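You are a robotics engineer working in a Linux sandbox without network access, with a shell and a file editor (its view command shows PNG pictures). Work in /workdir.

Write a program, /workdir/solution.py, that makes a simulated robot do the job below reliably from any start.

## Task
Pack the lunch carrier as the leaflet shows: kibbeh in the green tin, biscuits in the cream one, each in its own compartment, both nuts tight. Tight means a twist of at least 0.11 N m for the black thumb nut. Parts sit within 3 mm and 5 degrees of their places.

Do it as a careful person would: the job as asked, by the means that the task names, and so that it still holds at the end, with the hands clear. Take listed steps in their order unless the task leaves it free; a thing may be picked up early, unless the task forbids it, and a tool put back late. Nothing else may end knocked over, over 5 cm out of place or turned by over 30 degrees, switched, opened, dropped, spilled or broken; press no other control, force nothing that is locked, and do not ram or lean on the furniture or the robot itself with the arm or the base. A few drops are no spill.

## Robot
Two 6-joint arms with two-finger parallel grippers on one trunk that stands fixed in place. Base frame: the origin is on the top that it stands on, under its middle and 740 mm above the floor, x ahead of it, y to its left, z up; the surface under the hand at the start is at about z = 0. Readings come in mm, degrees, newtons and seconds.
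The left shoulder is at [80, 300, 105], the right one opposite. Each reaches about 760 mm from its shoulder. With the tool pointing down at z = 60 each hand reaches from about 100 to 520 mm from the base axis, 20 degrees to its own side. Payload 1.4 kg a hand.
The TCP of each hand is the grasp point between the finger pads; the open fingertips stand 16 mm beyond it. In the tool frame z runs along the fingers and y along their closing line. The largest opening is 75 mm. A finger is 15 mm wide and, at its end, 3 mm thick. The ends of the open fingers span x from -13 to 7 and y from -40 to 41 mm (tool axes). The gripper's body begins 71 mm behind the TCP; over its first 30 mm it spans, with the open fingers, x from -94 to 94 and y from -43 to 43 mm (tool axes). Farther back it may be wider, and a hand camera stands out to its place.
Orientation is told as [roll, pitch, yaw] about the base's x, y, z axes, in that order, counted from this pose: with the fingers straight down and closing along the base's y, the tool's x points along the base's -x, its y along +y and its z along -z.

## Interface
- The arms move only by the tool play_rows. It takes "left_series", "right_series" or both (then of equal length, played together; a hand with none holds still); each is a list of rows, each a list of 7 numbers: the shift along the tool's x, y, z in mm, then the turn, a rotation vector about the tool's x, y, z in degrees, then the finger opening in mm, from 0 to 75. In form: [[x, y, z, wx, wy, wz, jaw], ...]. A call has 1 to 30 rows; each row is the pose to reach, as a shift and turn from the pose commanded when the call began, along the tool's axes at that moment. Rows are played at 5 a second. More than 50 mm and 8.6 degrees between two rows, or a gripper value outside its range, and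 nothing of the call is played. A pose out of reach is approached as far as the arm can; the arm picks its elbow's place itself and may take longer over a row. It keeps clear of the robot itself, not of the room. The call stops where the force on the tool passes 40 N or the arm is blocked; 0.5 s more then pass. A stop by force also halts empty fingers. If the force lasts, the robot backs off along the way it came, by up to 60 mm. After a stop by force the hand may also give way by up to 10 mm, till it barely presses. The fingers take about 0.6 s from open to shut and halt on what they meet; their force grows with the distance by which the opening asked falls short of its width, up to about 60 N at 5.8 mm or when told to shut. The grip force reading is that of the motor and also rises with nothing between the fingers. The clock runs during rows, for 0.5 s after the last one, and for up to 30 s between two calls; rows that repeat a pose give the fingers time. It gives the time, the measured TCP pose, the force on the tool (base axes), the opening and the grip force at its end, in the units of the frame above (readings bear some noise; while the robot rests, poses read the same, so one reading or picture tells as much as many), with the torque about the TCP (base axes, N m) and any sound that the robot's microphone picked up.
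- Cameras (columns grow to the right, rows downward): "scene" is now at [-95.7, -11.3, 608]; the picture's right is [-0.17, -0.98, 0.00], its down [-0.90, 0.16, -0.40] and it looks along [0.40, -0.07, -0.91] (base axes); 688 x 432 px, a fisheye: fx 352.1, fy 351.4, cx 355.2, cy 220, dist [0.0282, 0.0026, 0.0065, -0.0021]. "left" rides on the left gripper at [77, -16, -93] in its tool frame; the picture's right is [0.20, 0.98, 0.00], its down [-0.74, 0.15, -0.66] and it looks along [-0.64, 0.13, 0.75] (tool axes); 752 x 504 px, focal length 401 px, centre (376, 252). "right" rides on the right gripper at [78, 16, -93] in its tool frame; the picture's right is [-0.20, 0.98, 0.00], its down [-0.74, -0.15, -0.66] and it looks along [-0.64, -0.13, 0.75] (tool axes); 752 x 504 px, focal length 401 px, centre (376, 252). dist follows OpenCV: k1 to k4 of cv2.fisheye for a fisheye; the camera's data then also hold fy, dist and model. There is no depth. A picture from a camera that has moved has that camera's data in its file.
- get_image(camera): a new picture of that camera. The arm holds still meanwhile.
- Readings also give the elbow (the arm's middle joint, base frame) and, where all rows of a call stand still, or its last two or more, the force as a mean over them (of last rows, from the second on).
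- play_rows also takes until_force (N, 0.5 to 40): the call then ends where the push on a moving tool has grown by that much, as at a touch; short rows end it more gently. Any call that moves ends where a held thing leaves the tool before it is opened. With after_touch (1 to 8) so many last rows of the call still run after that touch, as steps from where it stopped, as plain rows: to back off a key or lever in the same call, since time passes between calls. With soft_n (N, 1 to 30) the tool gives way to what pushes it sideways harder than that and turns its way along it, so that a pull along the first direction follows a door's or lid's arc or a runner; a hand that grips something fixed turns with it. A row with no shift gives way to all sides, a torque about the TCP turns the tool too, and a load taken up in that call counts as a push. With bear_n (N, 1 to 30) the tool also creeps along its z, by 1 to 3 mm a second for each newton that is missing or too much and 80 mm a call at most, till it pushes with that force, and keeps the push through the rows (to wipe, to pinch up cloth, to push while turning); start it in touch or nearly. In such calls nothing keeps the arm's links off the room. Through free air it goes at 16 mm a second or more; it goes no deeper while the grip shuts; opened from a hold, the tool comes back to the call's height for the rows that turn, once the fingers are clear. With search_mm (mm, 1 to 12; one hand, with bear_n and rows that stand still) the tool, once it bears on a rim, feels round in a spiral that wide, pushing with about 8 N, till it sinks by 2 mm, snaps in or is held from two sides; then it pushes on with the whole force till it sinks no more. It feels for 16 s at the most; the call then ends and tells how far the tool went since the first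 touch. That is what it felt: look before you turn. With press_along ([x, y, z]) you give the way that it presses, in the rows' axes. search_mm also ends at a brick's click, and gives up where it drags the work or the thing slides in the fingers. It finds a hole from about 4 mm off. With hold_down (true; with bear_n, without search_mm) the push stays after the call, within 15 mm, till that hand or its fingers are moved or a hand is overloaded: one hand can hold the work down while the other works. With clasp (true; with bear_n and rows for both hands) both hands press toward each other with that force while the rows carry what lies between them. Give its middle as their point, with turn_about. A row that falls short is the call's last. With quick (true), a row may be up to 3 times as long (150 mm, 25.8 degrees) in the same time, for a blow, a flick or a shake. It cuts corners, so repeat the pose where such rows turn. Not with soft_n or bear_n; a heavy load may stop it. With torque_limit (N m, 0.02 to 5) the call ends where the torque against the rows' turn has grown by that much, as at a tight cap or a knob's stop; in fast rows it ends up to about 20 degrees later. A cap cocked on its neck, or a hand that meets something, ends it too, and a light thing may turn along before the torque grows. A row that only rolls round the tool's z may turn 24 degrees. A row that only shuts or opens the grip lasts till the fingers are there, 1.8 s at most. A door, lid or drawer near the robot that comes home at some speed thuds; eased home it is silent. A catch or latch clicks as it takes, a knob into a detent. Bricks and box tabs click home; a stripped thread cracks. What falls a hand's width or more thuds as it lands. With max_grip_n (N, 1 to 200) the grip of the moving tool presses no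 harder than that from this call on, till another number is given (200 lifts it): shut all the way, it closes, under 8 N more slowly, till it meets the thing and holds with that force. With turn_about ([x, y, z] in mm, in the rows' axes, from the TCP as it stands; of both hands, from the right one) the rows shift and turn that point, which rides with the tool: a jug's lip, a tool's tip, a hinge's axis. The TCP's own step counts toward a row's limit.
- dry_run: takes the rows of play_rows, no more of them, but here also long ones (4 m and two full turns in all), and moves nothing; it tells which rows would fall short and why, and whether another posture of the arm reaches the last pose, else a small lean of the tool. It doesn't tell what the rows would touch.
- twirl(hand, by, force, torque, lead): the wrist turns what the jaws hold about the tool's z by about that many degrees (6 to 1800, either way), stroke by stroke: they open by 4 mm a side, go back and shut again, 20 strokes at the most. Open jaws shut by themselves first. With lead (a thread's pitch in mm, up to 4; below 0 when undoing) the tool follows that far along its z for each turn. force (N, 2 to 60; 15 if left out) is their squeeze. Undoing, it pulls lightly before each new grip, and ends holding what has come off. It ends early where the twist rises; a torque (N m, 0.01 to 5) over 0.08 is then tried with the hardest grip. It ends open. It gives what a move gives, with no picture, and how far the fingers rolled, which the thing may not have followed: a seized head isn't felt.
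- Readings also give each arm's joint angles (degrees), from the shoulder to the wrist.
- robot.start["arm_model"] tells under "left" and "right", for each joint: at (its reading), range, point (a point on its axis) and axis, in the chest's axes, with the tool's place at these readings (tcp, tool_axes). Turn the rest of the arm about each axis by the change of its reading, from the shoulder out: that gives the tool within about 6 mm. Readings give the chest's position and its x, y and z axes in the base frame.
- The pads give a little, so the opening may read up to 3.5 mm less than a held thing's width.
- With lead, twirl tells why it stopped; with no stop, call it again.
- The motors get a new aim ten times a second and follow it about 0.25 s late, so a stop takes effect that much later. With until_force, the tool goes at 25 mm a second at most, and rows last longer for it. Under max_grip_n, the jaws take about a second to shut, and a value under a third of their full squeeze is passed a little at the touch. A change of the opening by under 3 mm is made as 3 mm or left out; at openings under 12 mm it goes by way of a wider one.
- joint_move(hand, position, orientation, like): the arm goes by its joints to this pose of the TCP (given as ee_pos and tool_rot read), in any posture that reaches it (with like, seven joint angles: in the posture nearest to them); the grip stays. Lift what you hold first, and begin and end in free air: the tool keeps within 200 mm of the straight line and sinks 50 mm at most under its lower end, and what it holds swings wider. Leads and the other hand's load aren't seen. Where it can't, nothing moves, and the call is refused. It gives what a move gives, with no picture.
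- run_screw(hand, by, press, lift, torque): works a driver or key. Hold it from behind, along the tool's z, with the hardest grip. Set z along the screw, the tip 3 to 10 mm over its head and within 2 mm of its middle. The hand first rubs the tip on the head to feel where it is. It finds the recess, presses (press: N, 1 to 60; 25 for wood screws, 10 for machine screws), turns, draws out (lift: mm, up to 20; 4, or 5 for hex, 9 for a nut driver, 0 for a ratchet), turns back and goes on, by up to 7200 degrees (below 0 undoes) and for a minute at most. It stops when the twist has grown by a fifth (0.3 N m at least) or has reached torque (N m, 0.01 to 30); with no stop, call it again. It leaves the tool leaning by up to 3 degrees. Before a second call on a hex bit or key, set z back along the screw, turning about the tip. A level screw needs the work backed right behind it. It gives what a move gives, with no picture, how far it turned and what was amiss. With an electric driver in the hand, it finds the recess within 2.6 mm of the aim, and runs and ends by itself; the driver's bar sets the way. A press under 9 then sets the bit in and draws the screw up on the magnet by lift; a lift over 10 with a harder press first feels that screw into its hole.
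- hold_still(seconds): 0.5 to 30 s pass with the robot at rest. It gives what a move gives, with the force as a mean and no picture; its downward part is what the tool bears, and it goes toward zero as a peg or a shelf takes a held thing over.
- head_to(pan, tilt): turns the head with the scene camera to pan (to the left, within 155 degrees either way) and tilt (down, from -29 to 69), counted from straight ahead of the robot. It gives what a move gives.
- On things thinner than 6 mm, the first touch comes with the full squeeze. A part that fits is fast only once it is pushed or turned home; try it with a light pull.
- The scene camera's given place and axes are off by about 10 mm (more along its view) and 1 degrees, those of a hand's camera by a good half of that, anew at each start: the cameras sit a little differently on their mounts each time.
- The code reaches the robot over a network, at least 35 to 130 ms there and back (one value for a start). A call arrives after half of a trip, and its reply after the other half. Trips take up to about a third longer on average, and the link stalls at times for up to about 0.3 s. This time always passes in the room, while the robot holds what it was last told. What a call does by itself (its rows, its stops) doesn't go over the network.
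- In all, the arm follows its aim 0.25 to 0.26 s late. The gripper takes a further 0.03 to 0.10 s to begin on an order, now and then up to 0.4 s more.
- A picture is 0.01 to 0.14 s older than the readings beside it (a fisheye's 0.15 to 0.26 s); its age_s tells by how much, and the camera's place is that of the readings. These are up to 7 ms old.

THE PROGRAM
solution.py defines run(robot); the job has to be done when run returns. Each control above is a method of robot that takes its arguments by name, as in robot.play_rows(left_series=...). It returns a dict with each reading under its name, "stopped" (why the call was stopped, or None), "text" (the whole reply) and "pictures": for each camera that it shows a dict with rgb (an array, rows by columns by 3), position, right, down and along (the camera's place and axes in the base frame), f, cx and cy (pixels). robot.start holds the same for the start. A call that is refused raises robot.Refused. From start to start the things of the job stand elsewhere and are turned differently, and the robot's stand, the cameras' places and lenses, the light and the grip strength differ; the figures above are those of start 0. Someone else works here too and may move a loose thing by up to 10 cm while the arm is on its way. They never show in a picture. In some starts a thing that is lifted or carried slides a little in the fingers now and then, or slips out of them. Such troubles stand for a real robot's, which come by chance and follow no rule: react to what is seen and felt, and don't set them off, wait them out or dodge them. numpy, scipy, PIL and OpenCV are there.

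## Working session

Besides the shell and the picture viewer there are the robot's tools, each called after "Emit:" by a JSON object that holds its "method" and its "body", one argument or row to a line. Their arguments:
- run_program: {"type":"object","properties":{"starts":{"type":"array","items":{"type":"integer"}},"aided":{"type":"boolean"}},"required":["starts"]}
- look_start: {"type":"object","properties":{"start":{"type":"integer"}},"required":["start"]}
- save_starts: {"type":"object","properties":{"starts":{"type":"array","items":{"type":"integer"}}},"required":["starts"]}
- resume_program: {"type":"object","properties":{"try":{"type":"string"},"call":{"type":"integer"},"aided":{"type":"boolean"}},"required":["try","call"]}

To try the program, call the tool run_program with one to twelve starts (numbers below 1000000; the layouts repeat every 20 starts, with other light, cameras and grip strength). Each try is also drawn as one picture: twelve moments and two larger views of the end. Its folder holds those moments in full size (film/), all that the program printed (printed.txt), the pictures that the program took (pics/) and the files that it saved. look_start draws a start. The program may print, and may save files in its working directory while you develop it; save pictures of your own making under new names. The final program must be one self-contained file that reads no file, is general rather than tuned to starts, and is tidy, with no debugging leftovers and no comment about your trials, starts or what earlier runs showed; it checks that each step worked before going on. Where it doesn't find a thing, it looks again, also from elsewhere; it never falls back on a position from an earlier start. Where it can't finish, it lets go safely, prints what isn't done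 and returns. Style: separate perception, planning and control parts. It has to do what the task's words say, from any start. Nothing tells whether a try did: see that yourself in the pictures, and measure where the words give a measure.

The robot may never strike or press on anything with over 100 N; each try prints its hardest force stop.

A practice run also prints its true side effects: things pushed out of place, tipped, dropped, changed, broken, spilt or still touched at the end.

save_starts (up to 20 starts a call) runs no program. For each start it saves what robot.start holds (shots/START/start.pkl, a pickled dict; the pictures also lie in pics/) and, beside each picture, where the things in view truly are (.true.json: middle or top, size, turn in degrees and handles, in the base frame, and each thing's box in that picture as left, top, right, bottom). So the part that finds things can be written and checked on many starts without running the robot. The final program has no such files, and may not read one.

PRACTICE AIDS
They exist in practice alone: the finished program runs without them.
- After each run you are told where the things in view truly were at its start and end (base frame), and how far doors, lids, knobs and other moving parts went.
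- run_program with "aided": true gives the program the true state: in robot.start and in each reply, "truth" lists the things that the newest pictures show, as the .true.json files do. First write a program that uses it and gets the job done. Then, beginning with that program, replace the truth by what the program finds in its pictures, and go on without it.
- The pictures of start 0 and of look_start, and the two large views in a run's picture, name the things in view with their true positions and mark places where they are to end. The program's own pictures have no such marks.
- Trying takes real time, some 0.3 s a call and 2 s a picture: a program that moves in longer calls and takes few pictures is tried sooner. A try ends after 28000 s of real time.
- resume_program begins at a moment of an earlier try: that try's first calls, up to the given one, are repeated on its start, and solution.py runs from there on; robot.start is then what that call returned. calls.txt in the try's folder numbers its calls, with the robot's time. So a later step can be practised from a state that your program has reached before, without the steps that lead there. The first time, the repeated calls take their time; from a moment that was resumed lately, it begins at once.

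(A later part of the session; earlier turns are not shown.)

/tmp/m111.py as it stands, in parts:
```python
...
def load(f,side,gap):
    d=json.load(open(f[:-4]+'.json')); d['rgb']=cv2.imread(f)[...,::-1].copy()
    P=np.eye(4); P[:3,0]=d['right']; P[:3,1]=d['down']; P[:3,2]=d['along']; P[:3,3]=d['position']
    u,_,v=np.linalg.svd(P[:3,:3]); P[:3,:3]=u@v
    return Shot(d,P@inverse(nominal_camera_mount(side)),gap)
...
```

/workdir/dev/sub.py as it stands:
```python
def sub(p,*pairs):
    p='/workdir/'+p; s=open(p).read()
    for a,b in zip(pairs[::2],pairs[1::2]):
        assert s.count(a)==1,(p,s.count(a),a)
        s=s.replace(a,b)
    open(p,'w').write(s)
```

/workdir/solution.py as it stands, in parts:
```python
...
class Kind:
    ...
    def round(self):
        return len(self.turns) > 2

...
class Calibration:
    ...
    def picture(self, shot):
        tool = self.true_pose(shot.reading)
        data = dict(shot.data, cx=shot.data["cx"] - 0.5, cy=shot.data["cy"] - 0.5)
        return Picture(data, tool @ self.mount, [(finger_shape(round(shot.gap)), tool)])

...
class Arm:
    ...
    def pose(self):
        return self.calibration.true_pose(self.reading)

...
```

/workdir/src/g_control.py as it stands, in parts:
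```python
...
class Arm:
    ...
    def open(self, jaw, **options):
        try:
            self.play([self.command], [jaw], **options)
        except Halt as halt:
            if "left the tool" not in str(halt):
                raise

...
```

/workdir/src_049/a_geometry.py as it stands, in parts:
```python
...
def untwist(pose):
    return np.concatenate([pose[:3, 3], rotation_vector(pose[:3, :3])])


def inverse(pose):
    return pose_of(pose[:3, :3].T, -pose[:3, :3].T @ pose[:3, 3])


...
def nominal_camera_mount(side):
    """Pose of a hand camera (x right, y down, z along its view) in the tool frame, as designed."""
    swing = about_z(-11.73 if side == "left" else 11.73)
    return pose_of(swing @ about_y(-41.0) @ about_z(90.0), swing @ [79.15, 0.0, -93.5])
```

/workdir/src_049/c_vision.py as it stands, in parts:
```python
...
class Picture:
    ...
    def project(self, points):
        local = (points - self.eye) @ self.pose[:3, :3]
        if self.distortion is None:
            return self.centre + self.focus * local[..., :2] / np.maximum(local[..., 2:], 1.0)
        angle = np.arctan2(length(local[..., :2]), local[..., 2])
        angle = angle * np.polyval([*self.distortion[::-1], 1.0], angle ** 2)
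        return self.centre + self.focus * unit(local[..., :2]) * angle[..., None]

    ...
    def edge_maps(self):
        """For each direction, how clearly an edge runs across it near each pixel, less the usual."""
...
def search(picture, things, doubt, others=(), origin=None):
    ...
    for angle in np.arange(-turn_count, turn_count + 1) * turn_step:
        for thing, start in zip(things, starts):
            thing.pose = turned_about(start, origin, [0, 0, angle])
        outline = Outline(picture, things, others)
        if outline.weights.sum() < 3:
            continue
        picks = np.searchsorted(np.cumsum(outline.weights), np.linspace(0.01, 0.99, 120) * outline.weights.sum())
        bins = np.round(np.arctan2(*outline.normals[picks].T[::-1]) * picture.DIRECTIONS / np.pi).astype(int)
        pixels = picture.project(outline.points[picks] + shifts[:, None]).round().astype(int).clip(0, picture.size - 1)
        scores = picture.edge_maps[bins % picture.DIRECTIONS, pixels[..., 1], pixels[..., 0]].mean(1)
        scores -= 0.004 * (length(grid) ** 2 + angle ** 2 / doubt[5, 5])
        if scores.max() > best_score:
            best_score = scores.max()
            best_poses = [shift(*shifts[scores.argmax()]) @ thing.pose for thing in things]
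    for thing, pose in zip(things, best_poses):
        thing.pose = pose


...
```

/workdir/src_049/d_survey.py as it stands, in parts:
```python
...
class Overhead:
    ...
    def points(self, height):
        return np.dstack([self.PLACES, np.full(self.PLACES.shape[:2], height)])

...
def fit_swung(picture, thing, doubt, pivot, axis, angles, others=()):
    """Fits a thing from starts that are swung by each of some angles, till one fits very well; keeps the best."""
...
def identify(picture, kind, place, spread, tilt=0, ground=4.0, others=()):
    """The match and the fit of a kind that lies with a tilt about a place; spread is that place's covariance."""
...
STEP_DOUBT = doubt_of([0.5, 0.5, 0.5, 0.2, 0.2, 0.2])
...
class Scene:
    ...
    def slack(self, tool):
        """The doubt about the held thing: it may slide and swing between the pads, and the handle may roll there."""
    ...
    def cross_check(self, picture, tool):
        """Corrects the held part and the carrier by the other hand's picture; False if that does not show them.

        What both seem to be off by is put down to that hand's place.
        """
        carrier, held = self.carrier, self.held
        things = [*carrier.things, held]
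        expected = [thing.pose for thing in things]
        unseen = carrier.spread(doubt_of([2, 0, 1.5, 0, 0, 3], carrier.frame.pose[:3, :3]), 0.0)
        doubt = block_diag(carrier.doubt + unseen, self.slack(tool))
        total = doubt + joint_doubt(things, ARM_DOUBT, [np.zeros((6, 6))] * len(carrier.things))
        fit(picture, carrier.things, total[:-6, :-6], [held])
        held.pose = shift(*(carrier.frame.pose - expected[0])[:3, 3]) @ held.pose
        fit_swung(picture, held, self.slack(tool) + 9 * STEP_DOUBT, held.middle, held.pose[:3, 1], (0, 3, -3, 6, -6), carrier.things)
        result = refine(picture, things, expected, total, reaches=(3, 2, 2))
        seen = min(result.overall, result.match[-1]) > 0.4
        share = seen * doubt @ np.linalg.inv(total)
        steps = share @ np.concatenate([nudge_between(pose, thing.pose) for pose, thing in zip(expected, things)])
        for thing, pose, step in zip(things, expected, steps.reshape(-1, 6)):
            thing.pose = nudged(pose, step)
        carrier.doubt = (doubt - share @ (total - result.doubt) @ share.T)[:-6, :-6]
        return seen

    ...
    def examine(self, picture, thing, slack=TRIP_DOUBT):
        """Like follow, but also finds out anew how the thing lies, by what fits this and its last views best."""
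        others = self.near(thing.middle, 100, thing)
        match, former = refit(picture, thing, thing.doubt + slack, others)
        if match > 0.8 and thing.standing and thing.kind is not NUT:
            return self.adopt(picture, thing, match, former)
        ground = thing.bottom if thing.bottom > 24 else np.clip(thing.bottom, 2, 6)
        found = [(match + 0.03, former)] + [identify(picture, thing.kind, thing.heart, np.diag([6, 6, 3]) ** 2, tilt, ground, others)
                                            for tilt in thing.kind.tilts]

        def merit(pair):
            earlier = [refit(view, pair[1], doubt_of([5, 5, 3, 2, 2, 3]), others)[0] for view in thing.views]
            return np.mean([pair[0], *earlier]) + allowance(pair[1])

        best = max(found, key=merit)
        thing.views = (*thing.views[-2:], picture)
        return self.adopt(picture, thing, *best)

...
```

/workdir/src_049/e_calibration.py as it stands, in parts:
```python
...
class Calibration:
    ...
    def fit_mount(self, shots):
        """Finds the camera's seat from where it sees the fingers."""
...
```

Emit:
{"method": "run_program", "body": {
  "starts": [112,113,114,115,116,117,118,119],
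  "aided": false
}}

```text
start 112: the program ran to its end; ended at 2031 s after 1467 calls; force stops 0; side effects: none; picture: runs/049_start112/film.png
truly, at the start (base frame, mm): lunch carrier frame middle [307.0, 101.0, 56.0], turned -40.0 degrees; enamel tin middle [274.0, 350.0, 28.0], turned -90.0 degrees; enamel tin middle [434.0, 309.0, 28.0], turned -91.0 degrees; kibbeh ball middle [103.0, -13.0, 13.0], turned -60.0 degrees; maamoul biscuit middle [208.0, -117.0, 21.0], turned 164.0 degrees; kibbeh ball middle [307.0, -58.0, 21.0], turned -90.0 degrees; maamoul biscuit middle [307.0, -123.0, 21.0], turned -90.0 degrees; kibbeh ball middle [377.0, -58.0, 21.0], turned -90.0 degrees; maamoul biscuit middle [377.0, -123.0, 21.0], turned -90.0 degrees; kibbeh ball middle [480.0, -14.0, 16.0], turned -150.0 degrees; maamoul biscuit middle [457.0, -127.0, 21.0], turned -180.0 degrees; carrier lid middle [425.0, -243.0, 22.0], turned -90.0 degrees; carrying handle middle [315.0, -233.0, 35.0], turned -90.0 degrees; black thumb nut middle [228.0, -221.0, 18.0], turned 128.0 degrees; black thumb nut middle [55.0, -100.0, 10.0], turned -15.0 degrees; tin board middle [350.0, 350.0, 4.0], turned -90.0 degrees
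truly, at the end (base frame, mm): lunch carrier frame middle [313.0, 101.0, 56.0], turned -51.0 degrees; enamel tin middle [313.0, 101.0, 28.0], turned 128.0 degrees; enamel tin middle [313.0, 101.0, 68.0], turned -51.0 degrees; carrier lid middle [313.0, 101.0, 96.0], turned -113.0 degrees; carrying handle middle [313.0, 101.0, 119.0], turned -51.0 degrees; black thumb nut middle [362.0, 40.0, 107.0], turned 172.0 degrees; black thumb nut middle [264.0, 162.0, 107.0], turned 29.0 degrees; napkin middle [335.0, -438.0, 17.0], its own corners [[328.0, -406.0, 1.0], [415.0, -434.0, 1.0], [340.0, -363.0, 27.0], [216.0, -385.0, 2.0]], 25% lying open; tin board middle [350.0, 350.0, 4.0], turned -90.0 degrees; yellow t-shirt middle [310.0, 617.0, 36.0], its own corners (two of the hem, then the upper outer ends) [[241.0, 623.0, 1.0], [304.0, 612.0, 1.0], [367.0, 556.0, 12.0], [251.0, 673.0, 4.0]], the middle of its top edge [396.0, 614.0, 2.0], 17% lying open
The lunch carrier is packed and both nuts are tight.

start 113: the program ran to its end; ended at 1985 s after 1319 calls; force stops 0; side effects: none; picture: runs/049_start113/film.png
truly, at the start (base frame, mm): lunch carrier frame middle [311.0, -58.0, 56.0], turned -84.0 degrees; enamel tin middle [246.0, 229.0, 28.0], turned 85.0 degrees; enamel tin middle [416.0, 184.0, 28.0], turned -91.0 degrees; kibbeh ball middle [136.0, -163.0, 13.0], turned 63.0 degrees; maamoul biscuit middle [260.0, -364.0, 21.0], turned -48.0 degrees; kibbeh ball middle [307.0, -208.0, 21.0], turned -90.0 degrees; maamoul biscuit middle [307.0, -273.0, 21.0], turned -90.0 degrees; kibbeh ball middle [377.0, -208.0, 21.0], turned -90.0 degrees; maamoul biscuit middle [377.0, -273.0, 21.0], turned -90.0 degrees; kibbeh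 ball middle [428.0, -23.0, 13.0], turned 104.0 degrees; maamoul biscuit middle [449.0, -107.0, 13.0], turned -85.0 degrees; carrier lid middle [481.0, -385.0, 22.0], turned -150.0 degrees; carrying handle middle [315.0, -383.0, 35.0], turned -90.0 degrees; black thumb nut middle [209.0, -337.0, 18.0], turned -88.0 degrees; black thumb nut middle [122.0, -436.0, 10.0], turned 116.0 degrees; pastry board middle [345.0, -328.0, 4.0], turned -90.0 degrees
truly, at the end (base frame, mm): lunch carrier frame middle [310.0, -67.0, 56.0], turned -96.0 degrees; enamel tin middle [310.0, -68.0, 28.0], turned 84.0 degrees; enamel tin middle [309.0, -67.0, 68.0], turned -96.0 degrees; carrier lid middle [309.0, -67.0, 96.0], turned -97.0 degrees; carrying handle middle [310.0, -67.0, 119.0], turned 84.0 degrees; black thumb nut middle [302.0, -145.0, 107.0], turned -111.0 degrees; black thumb nut middle [319.0, 10.0, 107.0], turned 117.0 degrees; yellow t-shirt middle [310.0, 467.0, 36.0], its own corners (two of the hem, then the upper outer ends) [[241.0, 473.0, 1.0], [304.0, 462.0, 1.0], [367.0, 406.0, 12.0], [251.0, 523.0, 4.0]], the middle of its top edge [396.0, 464.0, 2.0], 17% lying open; pastry board middle [345.0, -328.0, 4.0], turned -90.0 degrees; napkin middle [335.0, -588.0, 17.0], its own corners [[328.0, -556.0, 1.0], [415.0, -584.0, 1.0], [340.0, -513.0, 27.0], [216.0, -535.0, 2.0]], 25% lying open; tin board middle [340.0, 185.0, 4.0], turned -91.0 degrees
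The lunch carrier is packed and both nuts are tight.

start 114: the program did not end by itself; ended at 124 s after 55 calls; force stops 0; side effects: none; picture: runs/049_start114/film.png
truly, at the start (base frame, mm): lunch carrier frame middle [286.0, 66.0, 56.0], turned 5.0 degrees; enamel tin middle [250.0, 400.0, 28.0], turned -123.0 degrees; enamel tin middle [426.0, 350.0, 28.0], turned -90.0 degrees; kibbeh ball middle [211.0, -48.0, 21.0], turned -122.0 degrees; maamoul biscuit middle [237.0, -123.0, 21.0], turned -90.0 degrees; kibbeh ball middle [307.0, -58.0, 21.0], turned -90.0 degrees; maamoul biscuit middle [307.0, -123.0, 21.0], turned -90.0 degrees; kibbeh ball middle [377.0, -58.0, 21.0], turned -90.0 degrees; maamoul biscuit middle [377.0, -123.0, 21.0], turned -90.0 degrees; kibbeh ball middle [449.0, 165.0, 13.0], turned -132.0 degrees; maamoul biscuit middle [457.0, 53.0, 13.0], turned 69.0 degrees; carrier lid middle [479.0, -278.0, 22.0], turned -91.0 degrees; carrying handle middle [315.0, -233.0, 35.0], turned -90.0 degrees; black thumb nut middle [229.0, -229.0, 18.0], turned -10.0 degrees; black thumb nut middle [145.0, -132.0, 10.0], turned 102.0 degrees; tin board middle [350.0, 350.0, 4.0], turned -90.0 degrees
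truly, at the end (base frame, mm): lunch carrier frame middle [286.0, 66.0, 56.0], turned 5.0 degrees; enamel tin middle [250.0, 400.0, 28.0], turned -123.0 degrees; enamel tin middle [426.0, 350.0, 28.0], turned -90.0 degrees; kibbeh ball middle [211.0, -48.0, 21.0], turned -122.0 degrees; maamoul biscuit middle [237.0, -123.0, 21.0], turned -90.0 degrees; kibbeh ball middle [307.0, -58.0, 21.0], turned -90.0 degrees; maamoul biscuit middle [307.0, -123.0, 21.0], turned -90.0 degrees; kibbeh ball middle [377.0, -58.0, 21.0], turned -90.0 degrees; maamoul biscuit middle [377.0, -123.0, 21.0], turned -90.0 degrees; kibbeh ball middle [449.0, 165.0, 13.0], turned -132.0 degrees; maamoul biscuit middle [457.0, 53.0, 13.0], turned 69.0 degrees; carrier lid middle [479.0, -278.0, 22.0], turned -91.0 degrees; carrying handle middle [315.0, -233.0, 35.0], turned -90.0 degrees; black thumb nut middle [229.0, -229.0, 18.0], turned -10.0 degrees; black thumb nut middle [145.0, -132.0, 10.0], turned 102.0 degrees; pastry board middle [345.0, -178.0, 4.0], turned -90.0 degrees

start 115: the program did not end by itself; ended at 51 s after 29 calls; force stops 0; side effects: none; picture: runs/049_start115/film.png
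truly, at the start (base frame, mm): lunch carrier frame middle [256.0, 93.0, 56.0], turned -92.0 degrees; enamel tin middle [274.0, 350.0, 28.0], turned -90.0 degrees; enamel tin middle [469.0, 418.0, 28.0], turned -151.0 degrees; kibbeh ball middle [156.0, -32.0, 17.0], turned -100.0 degrees; maamoul biscuit middle [218.0, -105.0, 21.0], turned 52.0 degrees; kibbeh ball middle [249.0, -46.0, 21.0], turned 16.0 degrees; maamoul biscuit middle [306.0, -119.0, 21.0], turned -89.0 degrees; kibbeh ball middle [375.0, -53.0, 21.0], turned -89.0 degrees; maamoul biscuit middle [402.0, 56.0, 13.0], turned -139.0 degrees; kibbeh ball middle [431.0, 157.0, 13.0], turned -138.0 degrees; maamoul biscuit middle [467.0, 67.0, 13.0], turned 40.0 degrees; carrier lid middle [437.0, -180.0, 22.0], turned -98.0 degrees; carrying handle middle [316.0, -229.0, 35.0], turned -89.0 degrees; black thumb nut middle [208.0, -200.0, 18.0], turned -56.0 degrees; black thumb nut middle [129.0, -130.0, 10.0], turned -125.0 degrees; tin board middle [350.0, 350.0, 4.0], turned -90.0 degrees
truly, at the end (base frame, mm): lunch carrier frame middle [256.0, 93.0, 56.0], turned -92.0 degrees; enamel tin middle [274.0, 350.0, 28.0], turned -90.0 degrees; enamel tin middle [469.0, 418.0, 28.0], turned -151.0 degrees; kibbeh ball middle [156.0, -32.0, 17.0], turned -100.0 degrees; maamoul biscuit middle [218.0, -105.0, 21.0], turned 52.0 degrees; kibbeh ball middle [249.0, -46.0, 21.0], turned 16.0 degrees; maamoul biscuit middle [306.0, -119.0, 21.0], turned -89.0 degrees; kibbeh ball middle [375.0, -53.0, 21.0], turned -89.0 degrees; maamoul biscuit middle [402.0, 56.0, 13.0], turned -139.0 degrees; kibbeh ball middle [431.0, 157.0, 13.0], turned -138.0 degrees; maamoul biscuit middle [467.0, 67.0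, 13.0], turned 40.0 degrees; carrier lid middle [437.0, -180.0, 22.0], turned -98.0 degrees; carrying handle middle [316.0, -229.0, 35.0], turned -89.0 degrees; black thumb nut middle [208.0, -200.0, 18.0], turned -56.0 degrees; black thumb nut middle [129.0, -130.0, 10.0], turned -125.0 degrees; tin board middle [350.0, 350.0, 4.0], turned -90.0 degrees

start 116: the program ran to its end; ended at 2098 s after 1324 calls; force stops 0; side effects: none; picture: runs/049_start116/film.png
truly, at the start (base frame, mm): lunch carrier frame middle [211.0, -46.0, 56.0], turned 101.0 degrees; enamel tin middle [224.0, 200.0, 28.0], turned -90.0 degrees; enamel tin middle [375.0, 184.0, 28.0], turned -95.0 degrees; kibbeh ball middle [187.0, -208.0, 21.0], turned -90.0 degrees; maamoul biscuit middle [187.0, -273.0, 21.0], turned -90.0 degrees; kibbeh ball middle [257.0, -208.0, 21.0], turned -90.0 degrees; maamoul biscuit middle [257.0, -273.0, 21.0], turned -90.0 degrees; kibbeh ball middle [360.0, -216.0, 21.0], turned 58.0 degrees; maamoul biscuit middle [327.0, -273.0, 21.0], turned -90.0 degrees; kibbeh ball middle [398.0, -68.0, 13.0], turned -86.0 degrees; maamoul biscuit middle [397.0, -273.0, 21.0], turned -90.0 degrees; carrier lid middle [365.0, -425.0, 22.0], turned 6.0 degrees; carrying handle middle [265.0, -383.0, 35.0], turned -90.0 degrees; black thumb nut middle [199.0, -319.0, 18.0], turned -2.0 degrees; black thumb nut middle [114.0, -230.0, 10.0], turned -96.0 degrees; pastry board middle [295.0, -328.0, 4.0], turned -90.0 degrees
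truly, at the end (base frame, mm): lunch carrier frame middle [219.0, -69.0, 56.0], turned 66.0 degrees; enamel tin middle [219.0, -68.0, 28.0], turned 66.0 degrees; enamel tin middle [219.0, -69.0, 68.0], turned -114.0 degrees; carrier lid middle [219.0, -68.0, 96.0], turned 14.0 degrees; carrying handle middle [219.0, -69.0, 119.0], turned 66.0 degrees; black thumb nut middle [187.0, -140.0, 107.0], turned -51.0 degrees; black thumb nut middle [251.0, 2.0, 107.0], turned 9.0 degrees; yellow t-shirt middle [260.0, 467.0, 36.0], its own corners (two of the hem, then the upper outer ends) [[191.0, 473.0, 1.0], [254.0, 462.0, 1.0], [317.0, 406.0, 12.0], [201.0, 523.0, 4.0]], the middle of its top edge [346.0, 464.0, 2.0], 17% lying open; pastry board middle [295.0, -328.0, 4.0], turned -90.0 degrees; napkin middle [285.0, -588.0, 17.0], its own corners [[278.0, -556.0, 1.0], [365.0, -584.0, 1.0], [290.0, -513.0, 27.0], [166.0, -535.0, 2.0]], 25% lying open; tin board middle [300.0, 200.0, 4.0], turned -90.0 degrees
The lunch carrier is packed and both nuts are tight.

start 117: the program ran to its end; ended at 2287 s after 1557 calls; force stops 0; side effects: none; picture: runs/049_start117/film.png
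truly, at the start (base frame, mm): lunch carrier frame middle [178.0, 157.0, 56.0], turned 88.0 degrees; enamel tin middle [218.0, 402.0, 28.0], turned -88.0 degrees; enamel tin middle [377.0, 345.0, 28.0], turned -97.0 degrees; kibbeh ball middle [119.0, 5.0, 16.0], turned -90.0 degrees; maamoul biscuit middle [170.0, -53.0, 21.0], turned -170.0 degrees; kibbeh ball middle [257.0, -8.0, 21.0], turned -90.0 degrees; maamoul biscuit middle [257.0, -73.0, 21.0], turned -90.0 degrees; kibbeh ball middle [338.0, 174.0, 13.0], turned -128.0 degrees; maamoul biscuit middle [329.0, 9.0, 21.0], turned -145.0 degrees; kibbeh ball middle [432.0, 91.0, 13.0], turned 180.0 degrees; maamoul biscuit middle [397.0, -73.0, 21.0], turned -90.0 degrees; carrier lid middle [397.0, -186.0, 22.0], turned 35.0 degrees; carrying handle middle [265.0, -183.0, 35.0], turned -90.0 degrees; black thumb nut middle [154.0, -123.0, 18.0], turned 146.0 degrees; black thumb nut middle [42.0, -75.0, 10.0], turned -118.0 degrees; napkin middle [285.0, -388.0, 17.0], its own corners [[278.0, -356.0, 1.0], [365.0, -384.0, 1.0], [290.0, -313.0, 27.0], [166.0, -335.0, 2.0]], 25% lying open
truly, at the end (base frame, mm): lunch carrier frame middle [175.0, 164.0, 56.0], turned 87.0 degrees; enamel tin middle [175.0, 165.0, 28.0], turned -93.0 degrees; enamel tin middle [175.0, 165.0, 68.0], turned -93.0 degrees; carrier lid middle [174.0, 165.0, 96.0], turned 18.0 degrees; carrying handle middle [174.0, 164.0, 119.0], turned -93.0 degrees; black thumb nut middle [171.0, 86.0, 107.0], turned 122.0 degrees; black thumb nut middle [179.0, 242.0, 107.0], turned -10.0 degrees; napkin middle [285.0, -388.0, 17.0], its own corners [[278.0, -356.0, 1.0], [365.0, -384.0, 1.0], [290.0, -313.0, 27.0], [166.0, -335.0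, 2.0]], 25% lying open; tin board middle [294.0, 405.0, 4.0], turned -88.0 degrees; yellow t-shirt middle [260.0, 667.0, 36.0], its own corners (two of the hem, then the upper outer ends) [[191.0, 673.0, 1.0], [254.0, 662.0, 1.0], [317.0, 606.0, 12.0], [201.0, 723.0, 4.0]], the middle of its top edge [346.0, 664.0, 2.0], 17% lying open
The lunch carrier is packed and both nuts are tight.

start 118: the program ran to its end; ended at 2206 s after 1560 calls; force stops 0; side effects: none; picture: runs/049_start118/film.png
truly, at the start (base frame, mm): lunch carrier frame middle [347.0, 126.0, 56.0], turned 164.0 degrees; enamel tin middle [274.0, 350.0, 28.0], turned -90.0 degrees; enamel tin middle [513.0, 400.0, 27.0], turned 3.0 degrees; kibbeh ball middle [153.0, -33.0, 13.0], turned 145.0 degrees; maamoul biscuit middle [237.0, -123.0, 21.0], turned -90.0 degrees; kibbeh ball middle [307.0, -58.0, 21.0], turned -90.0 degrees; maamoul biscuit middle [307.0, -123.0, 21.0], turned -90.0 degrees; kibbeh ball middle [377.0, -58.0, 21.0], turned -90.0 degrees; maamoul biscuit middle [377.0, -123.0, 21.0], turned -90.0 degrees; kibbeh ball middle [443.0, -32.0, 21.0], turned 87.0 degrees; maamoul biscuit middle [465.0, -118.0, 21.0], turned 41.0 degrees; carrier lid middle [497.0, -251.0, 22.0], turned -77.0 degrees; carrying handle middle [315.0, -233.0, 35.0], turned -90.0 degrees; black thumb nut middle [264.0, -212.0, 18.0], turned 176.0 degrees; black thumb nut middle [197.0, -241.0, 18.0], turned 42.0 degrees; tin board middle [350.0, 350.0, 4.0], turned -90.0 degrees
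truly, at the end (base frame, mm): lunch carrier frame middle [342.0, 126.0, 56.0], turned 156.0 degrees; enamel tin middle [342.0, 127.0, 28.0], turned -24.0 degrees; enamel tin middle [343.0, 126.0, 68.0], turned -24.0 degrees; carrier lid middle [343.0, 126.0, 96.0], turned -10.0 degrees; carrying handle middle [343.0, 126.0, 119.0], turned -24.0 degrees; black thumb nut middle [271.0, 158.0, 107.0], turned 143.0 degrees; black thumb nut middle [414.0, 94.0, 107.0], turned 45.0 degrees; napkin middle [335.0, -438.0, 17.0], its own corners [[328.0, -406.0, 1.0], [415.0, -434.0, 1.0], [340.0, -363.0, 27.0], [216.0, -385.0, 2.0]], 25% lying open; tin board middle [350.0, 350.0, 4.0], turned -90.0 degrees; yellow t-shirt middle [310.0, 617.0, 36.0], its own corners (two of the hem, then the upper outer ends) [[241.0, 623.0, 1.0], [304.0, 612.0, 1.0], [367.0, 556.0, 12.0], [251.0, 673.0, 4.0]], the middle of its top edge [396.0, 614.0, 2.0], 17% lying open
The lunch carrier is packed and both nuts are tight.

start 119: the program did not end by itself; ended at 52 s after 29 calls; force stops 0; side effects: none; picture: runs/049_start119/film.png
truly, at the start (base frame, mm): lunch carrier frame middle [291.0, 12.0, 56.0], turned -90.0 degrees; enamel tin middle [244.0, 311.0, 28.0], turned 135.0 degrees; enamel tin middle [479.0, 302.0, 28.0], turned 164.0 degrees; kibbeh ball middle [202.0, -100.0, 16.0], turned 1.0 degrees; maamoul biscuit middle [237.0, -223.0, 21.0], turned -90.0 degrees; kibbeh ball middle [308.0, -134.0, 21.0], turned 41.0 degrees; maamoul biscuit middle [307.0, -223.0, 21.0], turned -90.0 degrees; kibbeh ball middle [377.0, -158.0, 21.0], turned -90.0 degrees; maamoul biscuit middle [377.0, -223.0, 21.0], turned -90.0 degrees; kibbeh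 ball middle [455.0, -10.0, 13.0], turned -155.0 degrees; maamoul biscuit middle [455.0, -69.0, 13.0], turned -71.0 degrees; carrier lid middle [431.0, -371.0, 22.0], turned 173.0 degrees; carrying handle middle [315.0, -333.0, 35.0], turned -90.0 degrees; black thumb nut middle [209.0, -285.0, 18.0], turned -145.0 degrees; pastry board middle [345.0, -278.0, 4.0], turned -90.0 degrees; tin board middle [343.0, 252.0, 4.0], turned -92.0 degrees
truly, at the end (base frame, mm): lunch carrier frame middle [291.0, 12.0, 56.0], turned -90.0 degrees; enamel tin middle [244.0, 311.0, 28.0], turned 135.0 degrees; enamel tin middle [479.0, 302.0, 28.0], turned 164.0 degrees; kibbeh ball middle [202.0, -100.0, 16.0], turned 1.0 degrees; maamoul biscuit middle [237.0, -223.0, 21.0], turned -90.0 degrees; kibbeh ball middle [308.0, -134.0, 21.0], turned 41.0 degrees; maamoul biscuit middle [307.0, -223.0, 21.0], turned -90.0 degrees; kibbeh ball middle [377.0, -158.0, 21.0], turned -90.0 degrees; maamoul biscuit middle [377.0, -223.0, 21.0], turned -90.0 degrees; kibbeh ball middle [455.0, -10.0, 13.0], turned -155.0 degrees; maamoul biscuit middle [455.0, -69.0, 13.0], turned -71.0 degrees; carrier lid middle [431.0, -371.0, 22.0], turned 173.0 degrees; carrying handle middle [315.0, -333.0, 35.0], turned -90.0 degrees; black thumb nut middle [209.0, -285.0, 18.0], turned -145.0 degrees; black thumb nut middle [186.0, -408.0, 10.0], turned 111.0 degrees; tin board middle [343.0, 252.0, 4.0], turned -92.0 degrees
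```

```bash
cd /workdir; for s in 114 115 119; do echo "== $s"; cat runs/049_start$s/printed.txt; tail -2 runs/049_start$s/calls.txt; ls runs/049_start$s; done; free -m; cat /sys/fs/cgroup/memory.max /sys/fs/cgroup/memory.events /sys/fs/cgroup/memory.peak 2>/dev/null; cat > /tmp/m5.py <<'E'
import sys,resource,tracemalloc
__name__='x'
exec(open('/tmp/m111.py').read())
old={}; exec(''.join(open(f).read() for f in sorted(glob.glob('src_047/*.py'))),old)
for run,side in (('049_start115','left'),('049_start114','right'),('049_start119','left')):
  fs=sorted(glob.glob(f'runs/{run}/pics/*_{side}.png'),key=lambda f:int(os.path.basename(f).split('_')[0]))[1:9]
  shots=[load(f,side,g) for f,g in zip(fs,itertools.cycle((75,55,25)))]
  for name,C in (('047',old['Calibration']),('now',Calibration)):
    tracemalloc.start(); t=time.process_time(); c=C(side); c.fit_mount(shots); print(run,name,f'{time.process_time()-t:.1f}s peak MB',tracemalloc.get_traced_memory()[1]>>20,untwist(inverse(nominal_camera_mount(side))@c.mount),flush=True); tracemalloc.stop()
E
python /tmp/m5.py; sed -n 13,95p src/c_vision.py
```

```text
== 114
54 123.4 s hold_still
55 123.5 s get_image
calls.txt
film
film.png
pics
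printed.txt
solution.py
== 115
28 51.3 s hold_still
29 51.3 s get_image
calls.txt
film
film.png
pics
printed.txt
solution.py
== 119
28 52.2 s hold_still
29 52.3 s get_image
calls.txt
film
film.png
pics
printed.txt
solution.py
               total        used        free      shared  buff/cache   available
Mem:            3984         329        3721          13         115        3655
Swap:              0           0           0
049_start115 047 3.8s peak MB 432 [ 4.2 -2.4 -4.1 -0.5 -0.1 -0.4]
049_start115 now 14.0s peak MB 1242 [ 4.2 -2.4 -4.1 -0.5 -0.1 -0.4]
049_start114 047 3.2s peak MB 432 [ 3.8 -0.8 10.8 -0.5  0.8 -0.5]
049_start114 now 14.0s peak MB 1242 [ 3.8 -0.8 10.8 -0.5  0.8 -0.5]
049_start119 047 3.0s peak MB 432 [ -1.2  -3.  -15.   -0.1   0.2  -0. ]
049_start119 now 14.5s peak MB 1242 [ -1.2  -3.1 -15.   -0.1   0.2  -0. ]
class Picture:
    """One camera picture, its pose, and the parts of the robot that stand in its view."""

    DIRECTIONS = 8

    def __init__(self, shot, pose=None, blockers=()):
        self.rgb = np.asarray(shot["rgb"], np.float32)
        self.focus = np.array([shot["f"], shot.get("fy", shot["f"])])
        self.centre = np.array([shot["cx"], shot["cy"]])
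        self.distortion = shot["dist"] if shot.get("model") == "fisheye" else None
        self.close = self.distortion is None
        if pose is None:
            pose = pose_of(np.array([shot["right"], shot["down"], shot["along"]]).T, shot["position"])
        self.pose = pose
        self.blockers = list(blockers)
        self.size = np.array(self.rgb.shape[1::-1])
        self.tones = cv2.GaussianBlur(np.sqrt(self.rgb * 255), (0, 0), 0.7)

    @property
    def eye(self):
        return self.pose[:3, 3]

    def yellowness(self):
        """The same picture with tones in which flutes and shadows hardly show."""
        twin = copy.copy(self)
        tints = tint_of(cv2.GaussianBlur(self.rgb, (0, 0), 0.9) + 8)
        twin.tones = tints @ np.float32([[12, 0], [-190, 0], [125, 30]])
        twin.__dict__.pop("edge_maps", None)
        return twin

    def project(self, points):
        local = (points - self.eye) @ self.pose[:3, :3]
        if self.distortion is None:
            return self.centre + self.focus * local[..., :2] / np.maximum(local[..., 2:], 1.0)
        angle = np.arctan2(length(local[..., :2]), local[..., 2])
        angle = angle * np.polyval([*self.distortion[::-1], 1.0], angle ** 2)
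        return self.centre + self.focus * unit(local[..., :2]) * angle[..., None]

    def contains(self, pixels, border=3):
        return np.all((pixels > border) & (pixels < self.size - 1 - border), axis=-1)

    def shows(self, points, things=()):
        """Which points lie in the picture and are hidden neither by the robot nor by these things."""
        shown = self.contains(self.project(points))
        for shape, pose, grow in ([(shape, pose, 1.0) for shape, pose in self.blockers]
                                  + [(thing.shape, thing.pose, -0.3) for thing in things]):
            back = inverse(pose)
            shown[shown] = ~shape.hides(apply(back, self.eye), apply(back, points[shown]), grow)
        return shown

    def sample(self, image, pixels):
        """An image's values at a two-dimensional array of pixel positions."""
        return cv2.remap(image, pixels.astype(np.float32), None, cv2.INTER_LINEAR, borderMode=cv2.BORDER_REPLICATE)

    def edge_maps(self):
        """For each direction, how clearly an edge runs across it near each pixel, less the usual."""
        across, down = (cv2.Sobel(self.tones, cv2.CV_32F, *order) / 8 for order in ((1, 0), (0, 1)))
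        xx, xy, yy = (cv2.GaussianBlur(product.sum(2), (0, 0), 1.0)
                      for product in (across * across, across * down, down * down))
        maps = []
        for angle in np.arange(self.DIRECTIONS) * np.pi / self.DIRECTIONS:
            cosine, sine = float(np.cos(angle)), float(np.sin(angle))
            energy = np.clip(xx * cosine ** 2 + 2 * xy * cosine * sine + yy * sine ** 2, 0, xx + yy)
            clarity = np.maximum(np.sqrt(energy) - 1.3 * np.sqrt(xx + yy - energy), 0) / (np.sqrt(energy) + 4)
            maps.append(cv2.GaussianBlur(clarity, (0, 0), 1.3) - 0.6 * cv2.blur(clarity, (21, 21)))
        return np.array(maps)

    def nearest_edges(self, pixels, normals, reach):
        """Offset along each normal to the likeliest edge within reach, and that edge's strength."""
        offsets = np.arange(-reach - 2, reach + 3)
        line = pixels[:, None] + offsets[:, None] * normals[:, None]
        sideways = normals[:, None, ::-1] * [1, -1]
        tones = sum(self.sample(self.tones, line + step * sideways) for step in (-1.2, 0, 1.2)) / 3
        slopes = length(tones[:, 2:] - tones[:, :-2]) / 2
        before, here, after = slopes[:, :-2], slopes[:, 1:-1], slopes[:, 2:]
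        strengths = np.where((here > before) & (here >= after), here, 0)
        offsets = offsets[2:-2] + 0.5 * (before - after) / np.minimum(before - 2 * here + after, -1e-6) * (strengths > 0)
        best = np.argmax(strengths / (strengths + 8) * np.exp(-1.2 * (offsets / reach) ** 2), 1)
        return offsets[np.arange(len(best)), best], strengths[np.arange(len(best)), best]
```

```bash
cd /workdir && python - <<'E'
exec(open('dev/sub.py').read())
sub('src/c_vision.py',
'''        pixels = picture.project(outline.points[picks] + shifts[:, None]).round().astype(int).clip(0, picture.size - 1)
        scores = picture.edge_maps[bins % picture.DIRECTIONS, pixels[..., 1], pixels[..., 0]].mean(1)
''',
'''        scores = np.concatenate([picture.edge_scores(outline.points[picks] + batch[:, None], bins)
                                 for batch in np.array_split(shifts, len(shifts) // 1000 + 1)])
''',
'''    def nearest_edges(self, pixels, normals, reach):
''',
'''    def edge_scores(self, outlines, directions):
        """For each of some outlines, how clearly edges of these directions run through its points."""
        pixels = self.project(outlines).round().astype(int).clip(0, self.size - 1)
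        return self.edge_maps[directions % self.DIRECTIONS, pixels[..., 1], pixels[..., 0]].mean(1)

    def nearest_edges(self, pixels, normals, reach):
''')
sub('src/d_survey.py',
'''        fit_swung(picture, held, self.slack(tool) + 9 * STEP_DOUBT, held.middle, held.pose[:3, 1], (0, 3, -3, 6, -6), carrier.things)
''',
'''        fit_swung(picture, held, self.slack(tool) + 9 * STEP_DOUBT, held.middle, held.pose[:3, 1], (0, 3, -3, 6, -6),
                  carrier.things)
''',
'''        found = [(match + 0.03, former)] + [identify(picture, thing.kind, thing.heart, np.diag([6, 6, 3]) ** 2, tilt, ground, others)
                                            for tilt in thing.kind.tilts]
''',
'''        found = [(match + 0.03, former)] + [
            identify(picture, thing.kind, thing.heart, np.diag([6, 6, 3]) ** 2, tilt, ground, others)
            for tilt in thing.kind.tilts]
''')
E
python /tmp/m5.py; cat dev/replay.py | head -40; ./mk.sh final; python dev/names.py | grep -v arm.T; diff /tmp/final_049.py solution.py; grep -n -i "trial\|start [0-9]\|debug\|print(\|open(" solution.py | grep -v "arm.open\|self.open\|def open"
```

```text
049_start115 047 3.0s peak MB 432 [ 4.2 -2.4 -4.1 -0.5 -0.1 -0.4]
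049_start115 now 9.6s peak MB 174 [ 4.2 -2.4 -4.1 -0.5 -0.1 -0.4]
049_start114 047 2.8s peak MB 432 [ 3.8 -0.8 10.8 -0.5  0.8 -0.5]
049_start114 now 9.4s peak MB 174 [ 3.8 -0.8 10.8 -0.5  0.8 -0.5]
049_start119 047 3.0s peak MB 432 [ -1.2  -3.  -15.   -0.1   0.2  -0. ]
049_start119 now 9.9s peak MB 174 [ -1.2  -3.1 -15.   -0.1   0.2  -0. ]
# open-loop replay of a logged run through the present program (catches plain errors); usage: replay.py RUN
import sys; ARGS=sys.argv[1:]; sys.argv=['x']
exec(open('/workdir/dev/fits.py').read())
import os; os.makedirs('/tmp/rp',exist_ok=True); os.chdir('/tmp/rp')
L=logs.load(ARGS[0])
def full(o):
    o=dict(o)
    if o.get('pictures'): o['pictures']={k:dict(p,rgb=logs.rgb(p)) for k,p in o['pictures'].items()}
    return o
class Fake:
    class Refused(Exception): pass
    start=full(L[0]['out']); i=0; n=0
    def next_picture(s): return next(j for j in range(s.i+1,len(L)) if L[j]['call']=='get_image')
    def get_image(s,camera):
        s.i=s.next_picture(); s.n+=1
        if camera not in L[s.i]['out']['pictures'] or s.n>int(ARGS[1]): raise SystemExit(f'diverged at {s.i}')
        return full(L[s.i]['out'])
    def any(s,**k): return dict(L[s.next_picture()-1]['out'],stopped=None,pictures={})
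    head_to=any
    def hold_still(s,**k):
        o=s.any()
        for side,a in JOB[0].crew.arms.items(): a.command=rd(o,side)
        return o
    def play_rows(s,**k):
        o=s.any(); side='left' if 'left_series' in k else 'right'; a=JOB[0].crew.arms[side]; row=k[side+'_series'][-1]; o[side+'_finger_gap']=25.0 if row[6]==0 and 'fasten' in ARGS else o[side+'_finger_gap']; T=a.command@twist(np.array(row[:6]))
        from scipy.spatial.transform import Rotation as Ro
        o[side+'_ee_pos']=T[:3,3].tolist(); o[side+'_tool_rot']=Ro.from_matrix(T[:3,:3]@TOOL_DOWN).as_euler('xyz',degrees=True).tolist(); return o
exec(open('/workdir/dev/tail.py').read())
fake=Fake()
if len(ARGS)>2:
    SN=pickle.load(open(logs.rundir(ARGS[0])+'/fits.pkl','rb'))[1]; at=min(k for k,v in SN.items() if v['name']==ARGS[2]); fake.i=at; fake.start=full(next(L[j]['out'] for j in range(at,0,-1) if 'left_tool_rot' in L[j]['out']))
    def experiment(R):
        job=Job(R); restore(job,base64.b64encode(pickle.dumps(SN[at]))); exec(ARGS[3])
run(fake)
undefined self in top
584a585,589
>     def edge_scores(self, outlines, directions):
>         """For each of some outlines, how clearly edges of these directions run through its points."""
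>         pixels = self.project(outlines).round().astype(int).clip(0, self.size - 1)
>         return self.edge_maps[directions % self.DIRECTIONS, pixels[..., 1], pixels[..., 0]].mean(1)
> 
669,670c674,675
<         pixels = picture.project(outline.points[picks] + shifts[:, None]).round().astype(int).clip(0, picture.size - 1)
<         scores = picture.edge_maps[bins % picture.DIRECTIONS, pixels[..., 1], pixels[..., 0]].mean(1)
---
>         scores = np.concatenate([picture.edge_scores(outline.points[picks] + batch[:, None], bins)
>                                  for batch in np.array_split(shifts, len(shifts) // 1000 + 1)])
1157c1162,1163
<         fit_swung(picture, held, self.slack(tool) + 9 * STEP_DOUBT, held.middle, held.pose[:3, 1], (0, 3, -3, 6, -6), carrier.things)
---
>         fit_swung(picture, held, self.slack(tool) + 9 * STEP_DOUBT, held.middle, held.pose[:3, 1], (0, 3, -3, 6, -6),
>                   carrier.things)
1179,1180c1185,1187
<         found = [(match + 0.03, former)] + [identify(picture, thing.kind, thing.heart, np.diag([6, 6, 3]) ** 2, tilt, ground, others)
<                                             for tilt in thing.kind.tilts]
---
>         found = [(match + 0.03, former)] + [
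>             identify(picture, thing.kind, thing.heart, np.diag([6, 6, 3]) ** 2, tilt, ground, others)
>             for tilt in thing.kind.tilts]
2666:        print(f"Stopped, as {failure}. Not done: {', '.join(job.undone()) or 'taking the hands clear'}.")
2668:        print("The lunch carrier is packed and both nuts are tight.")
```

View /workdir/runs/049_start116/film.png

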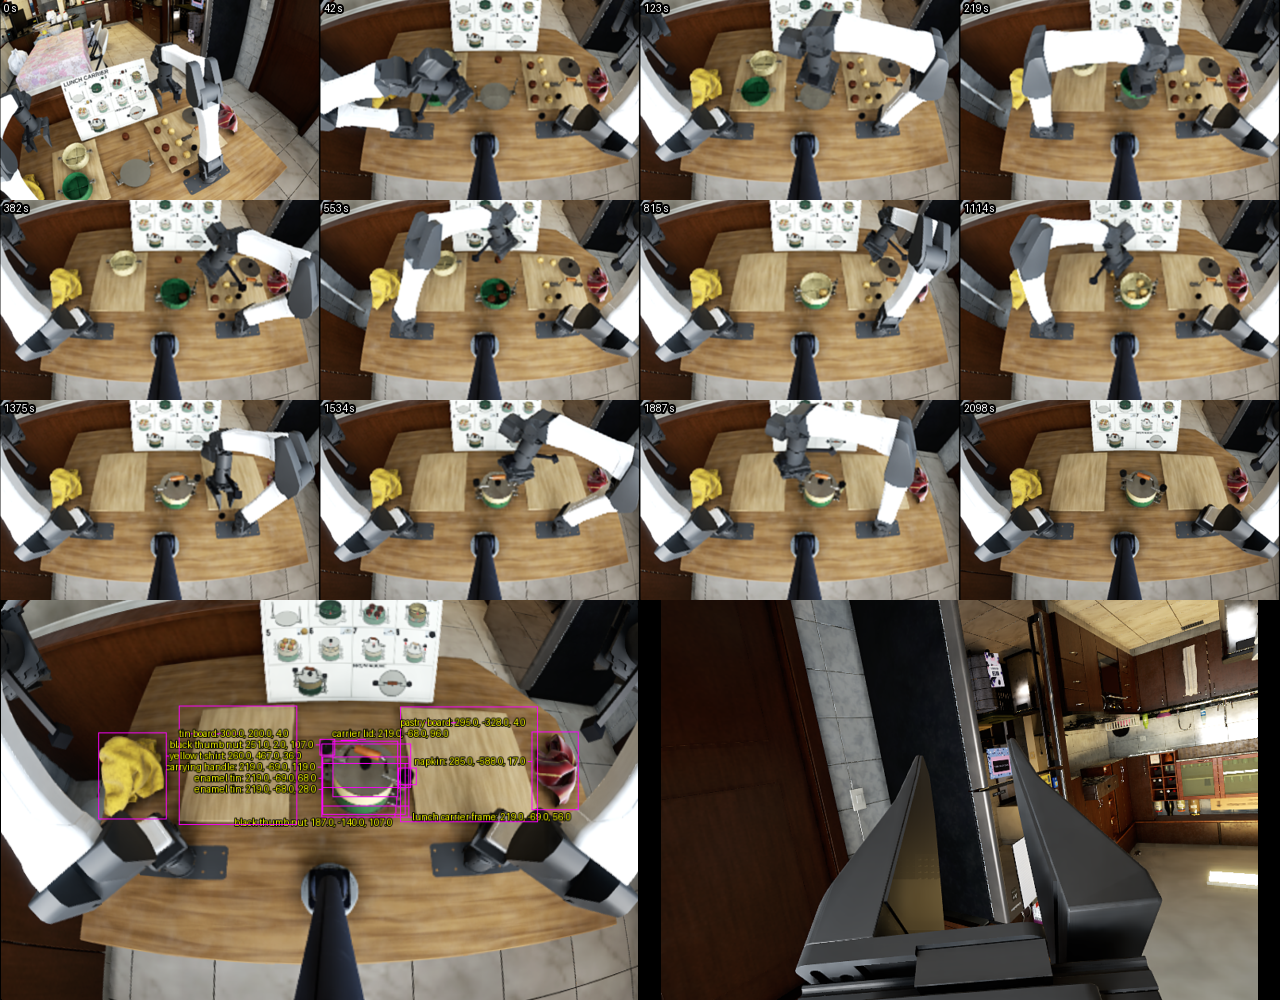

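```bash
cd /workdir && cp solution.py /tmp/final_050.py && cp -r src src_050 && python -c "import solution; print(solution.run)"
```

```text
<function run at 0x7f3ca3c44540>
```

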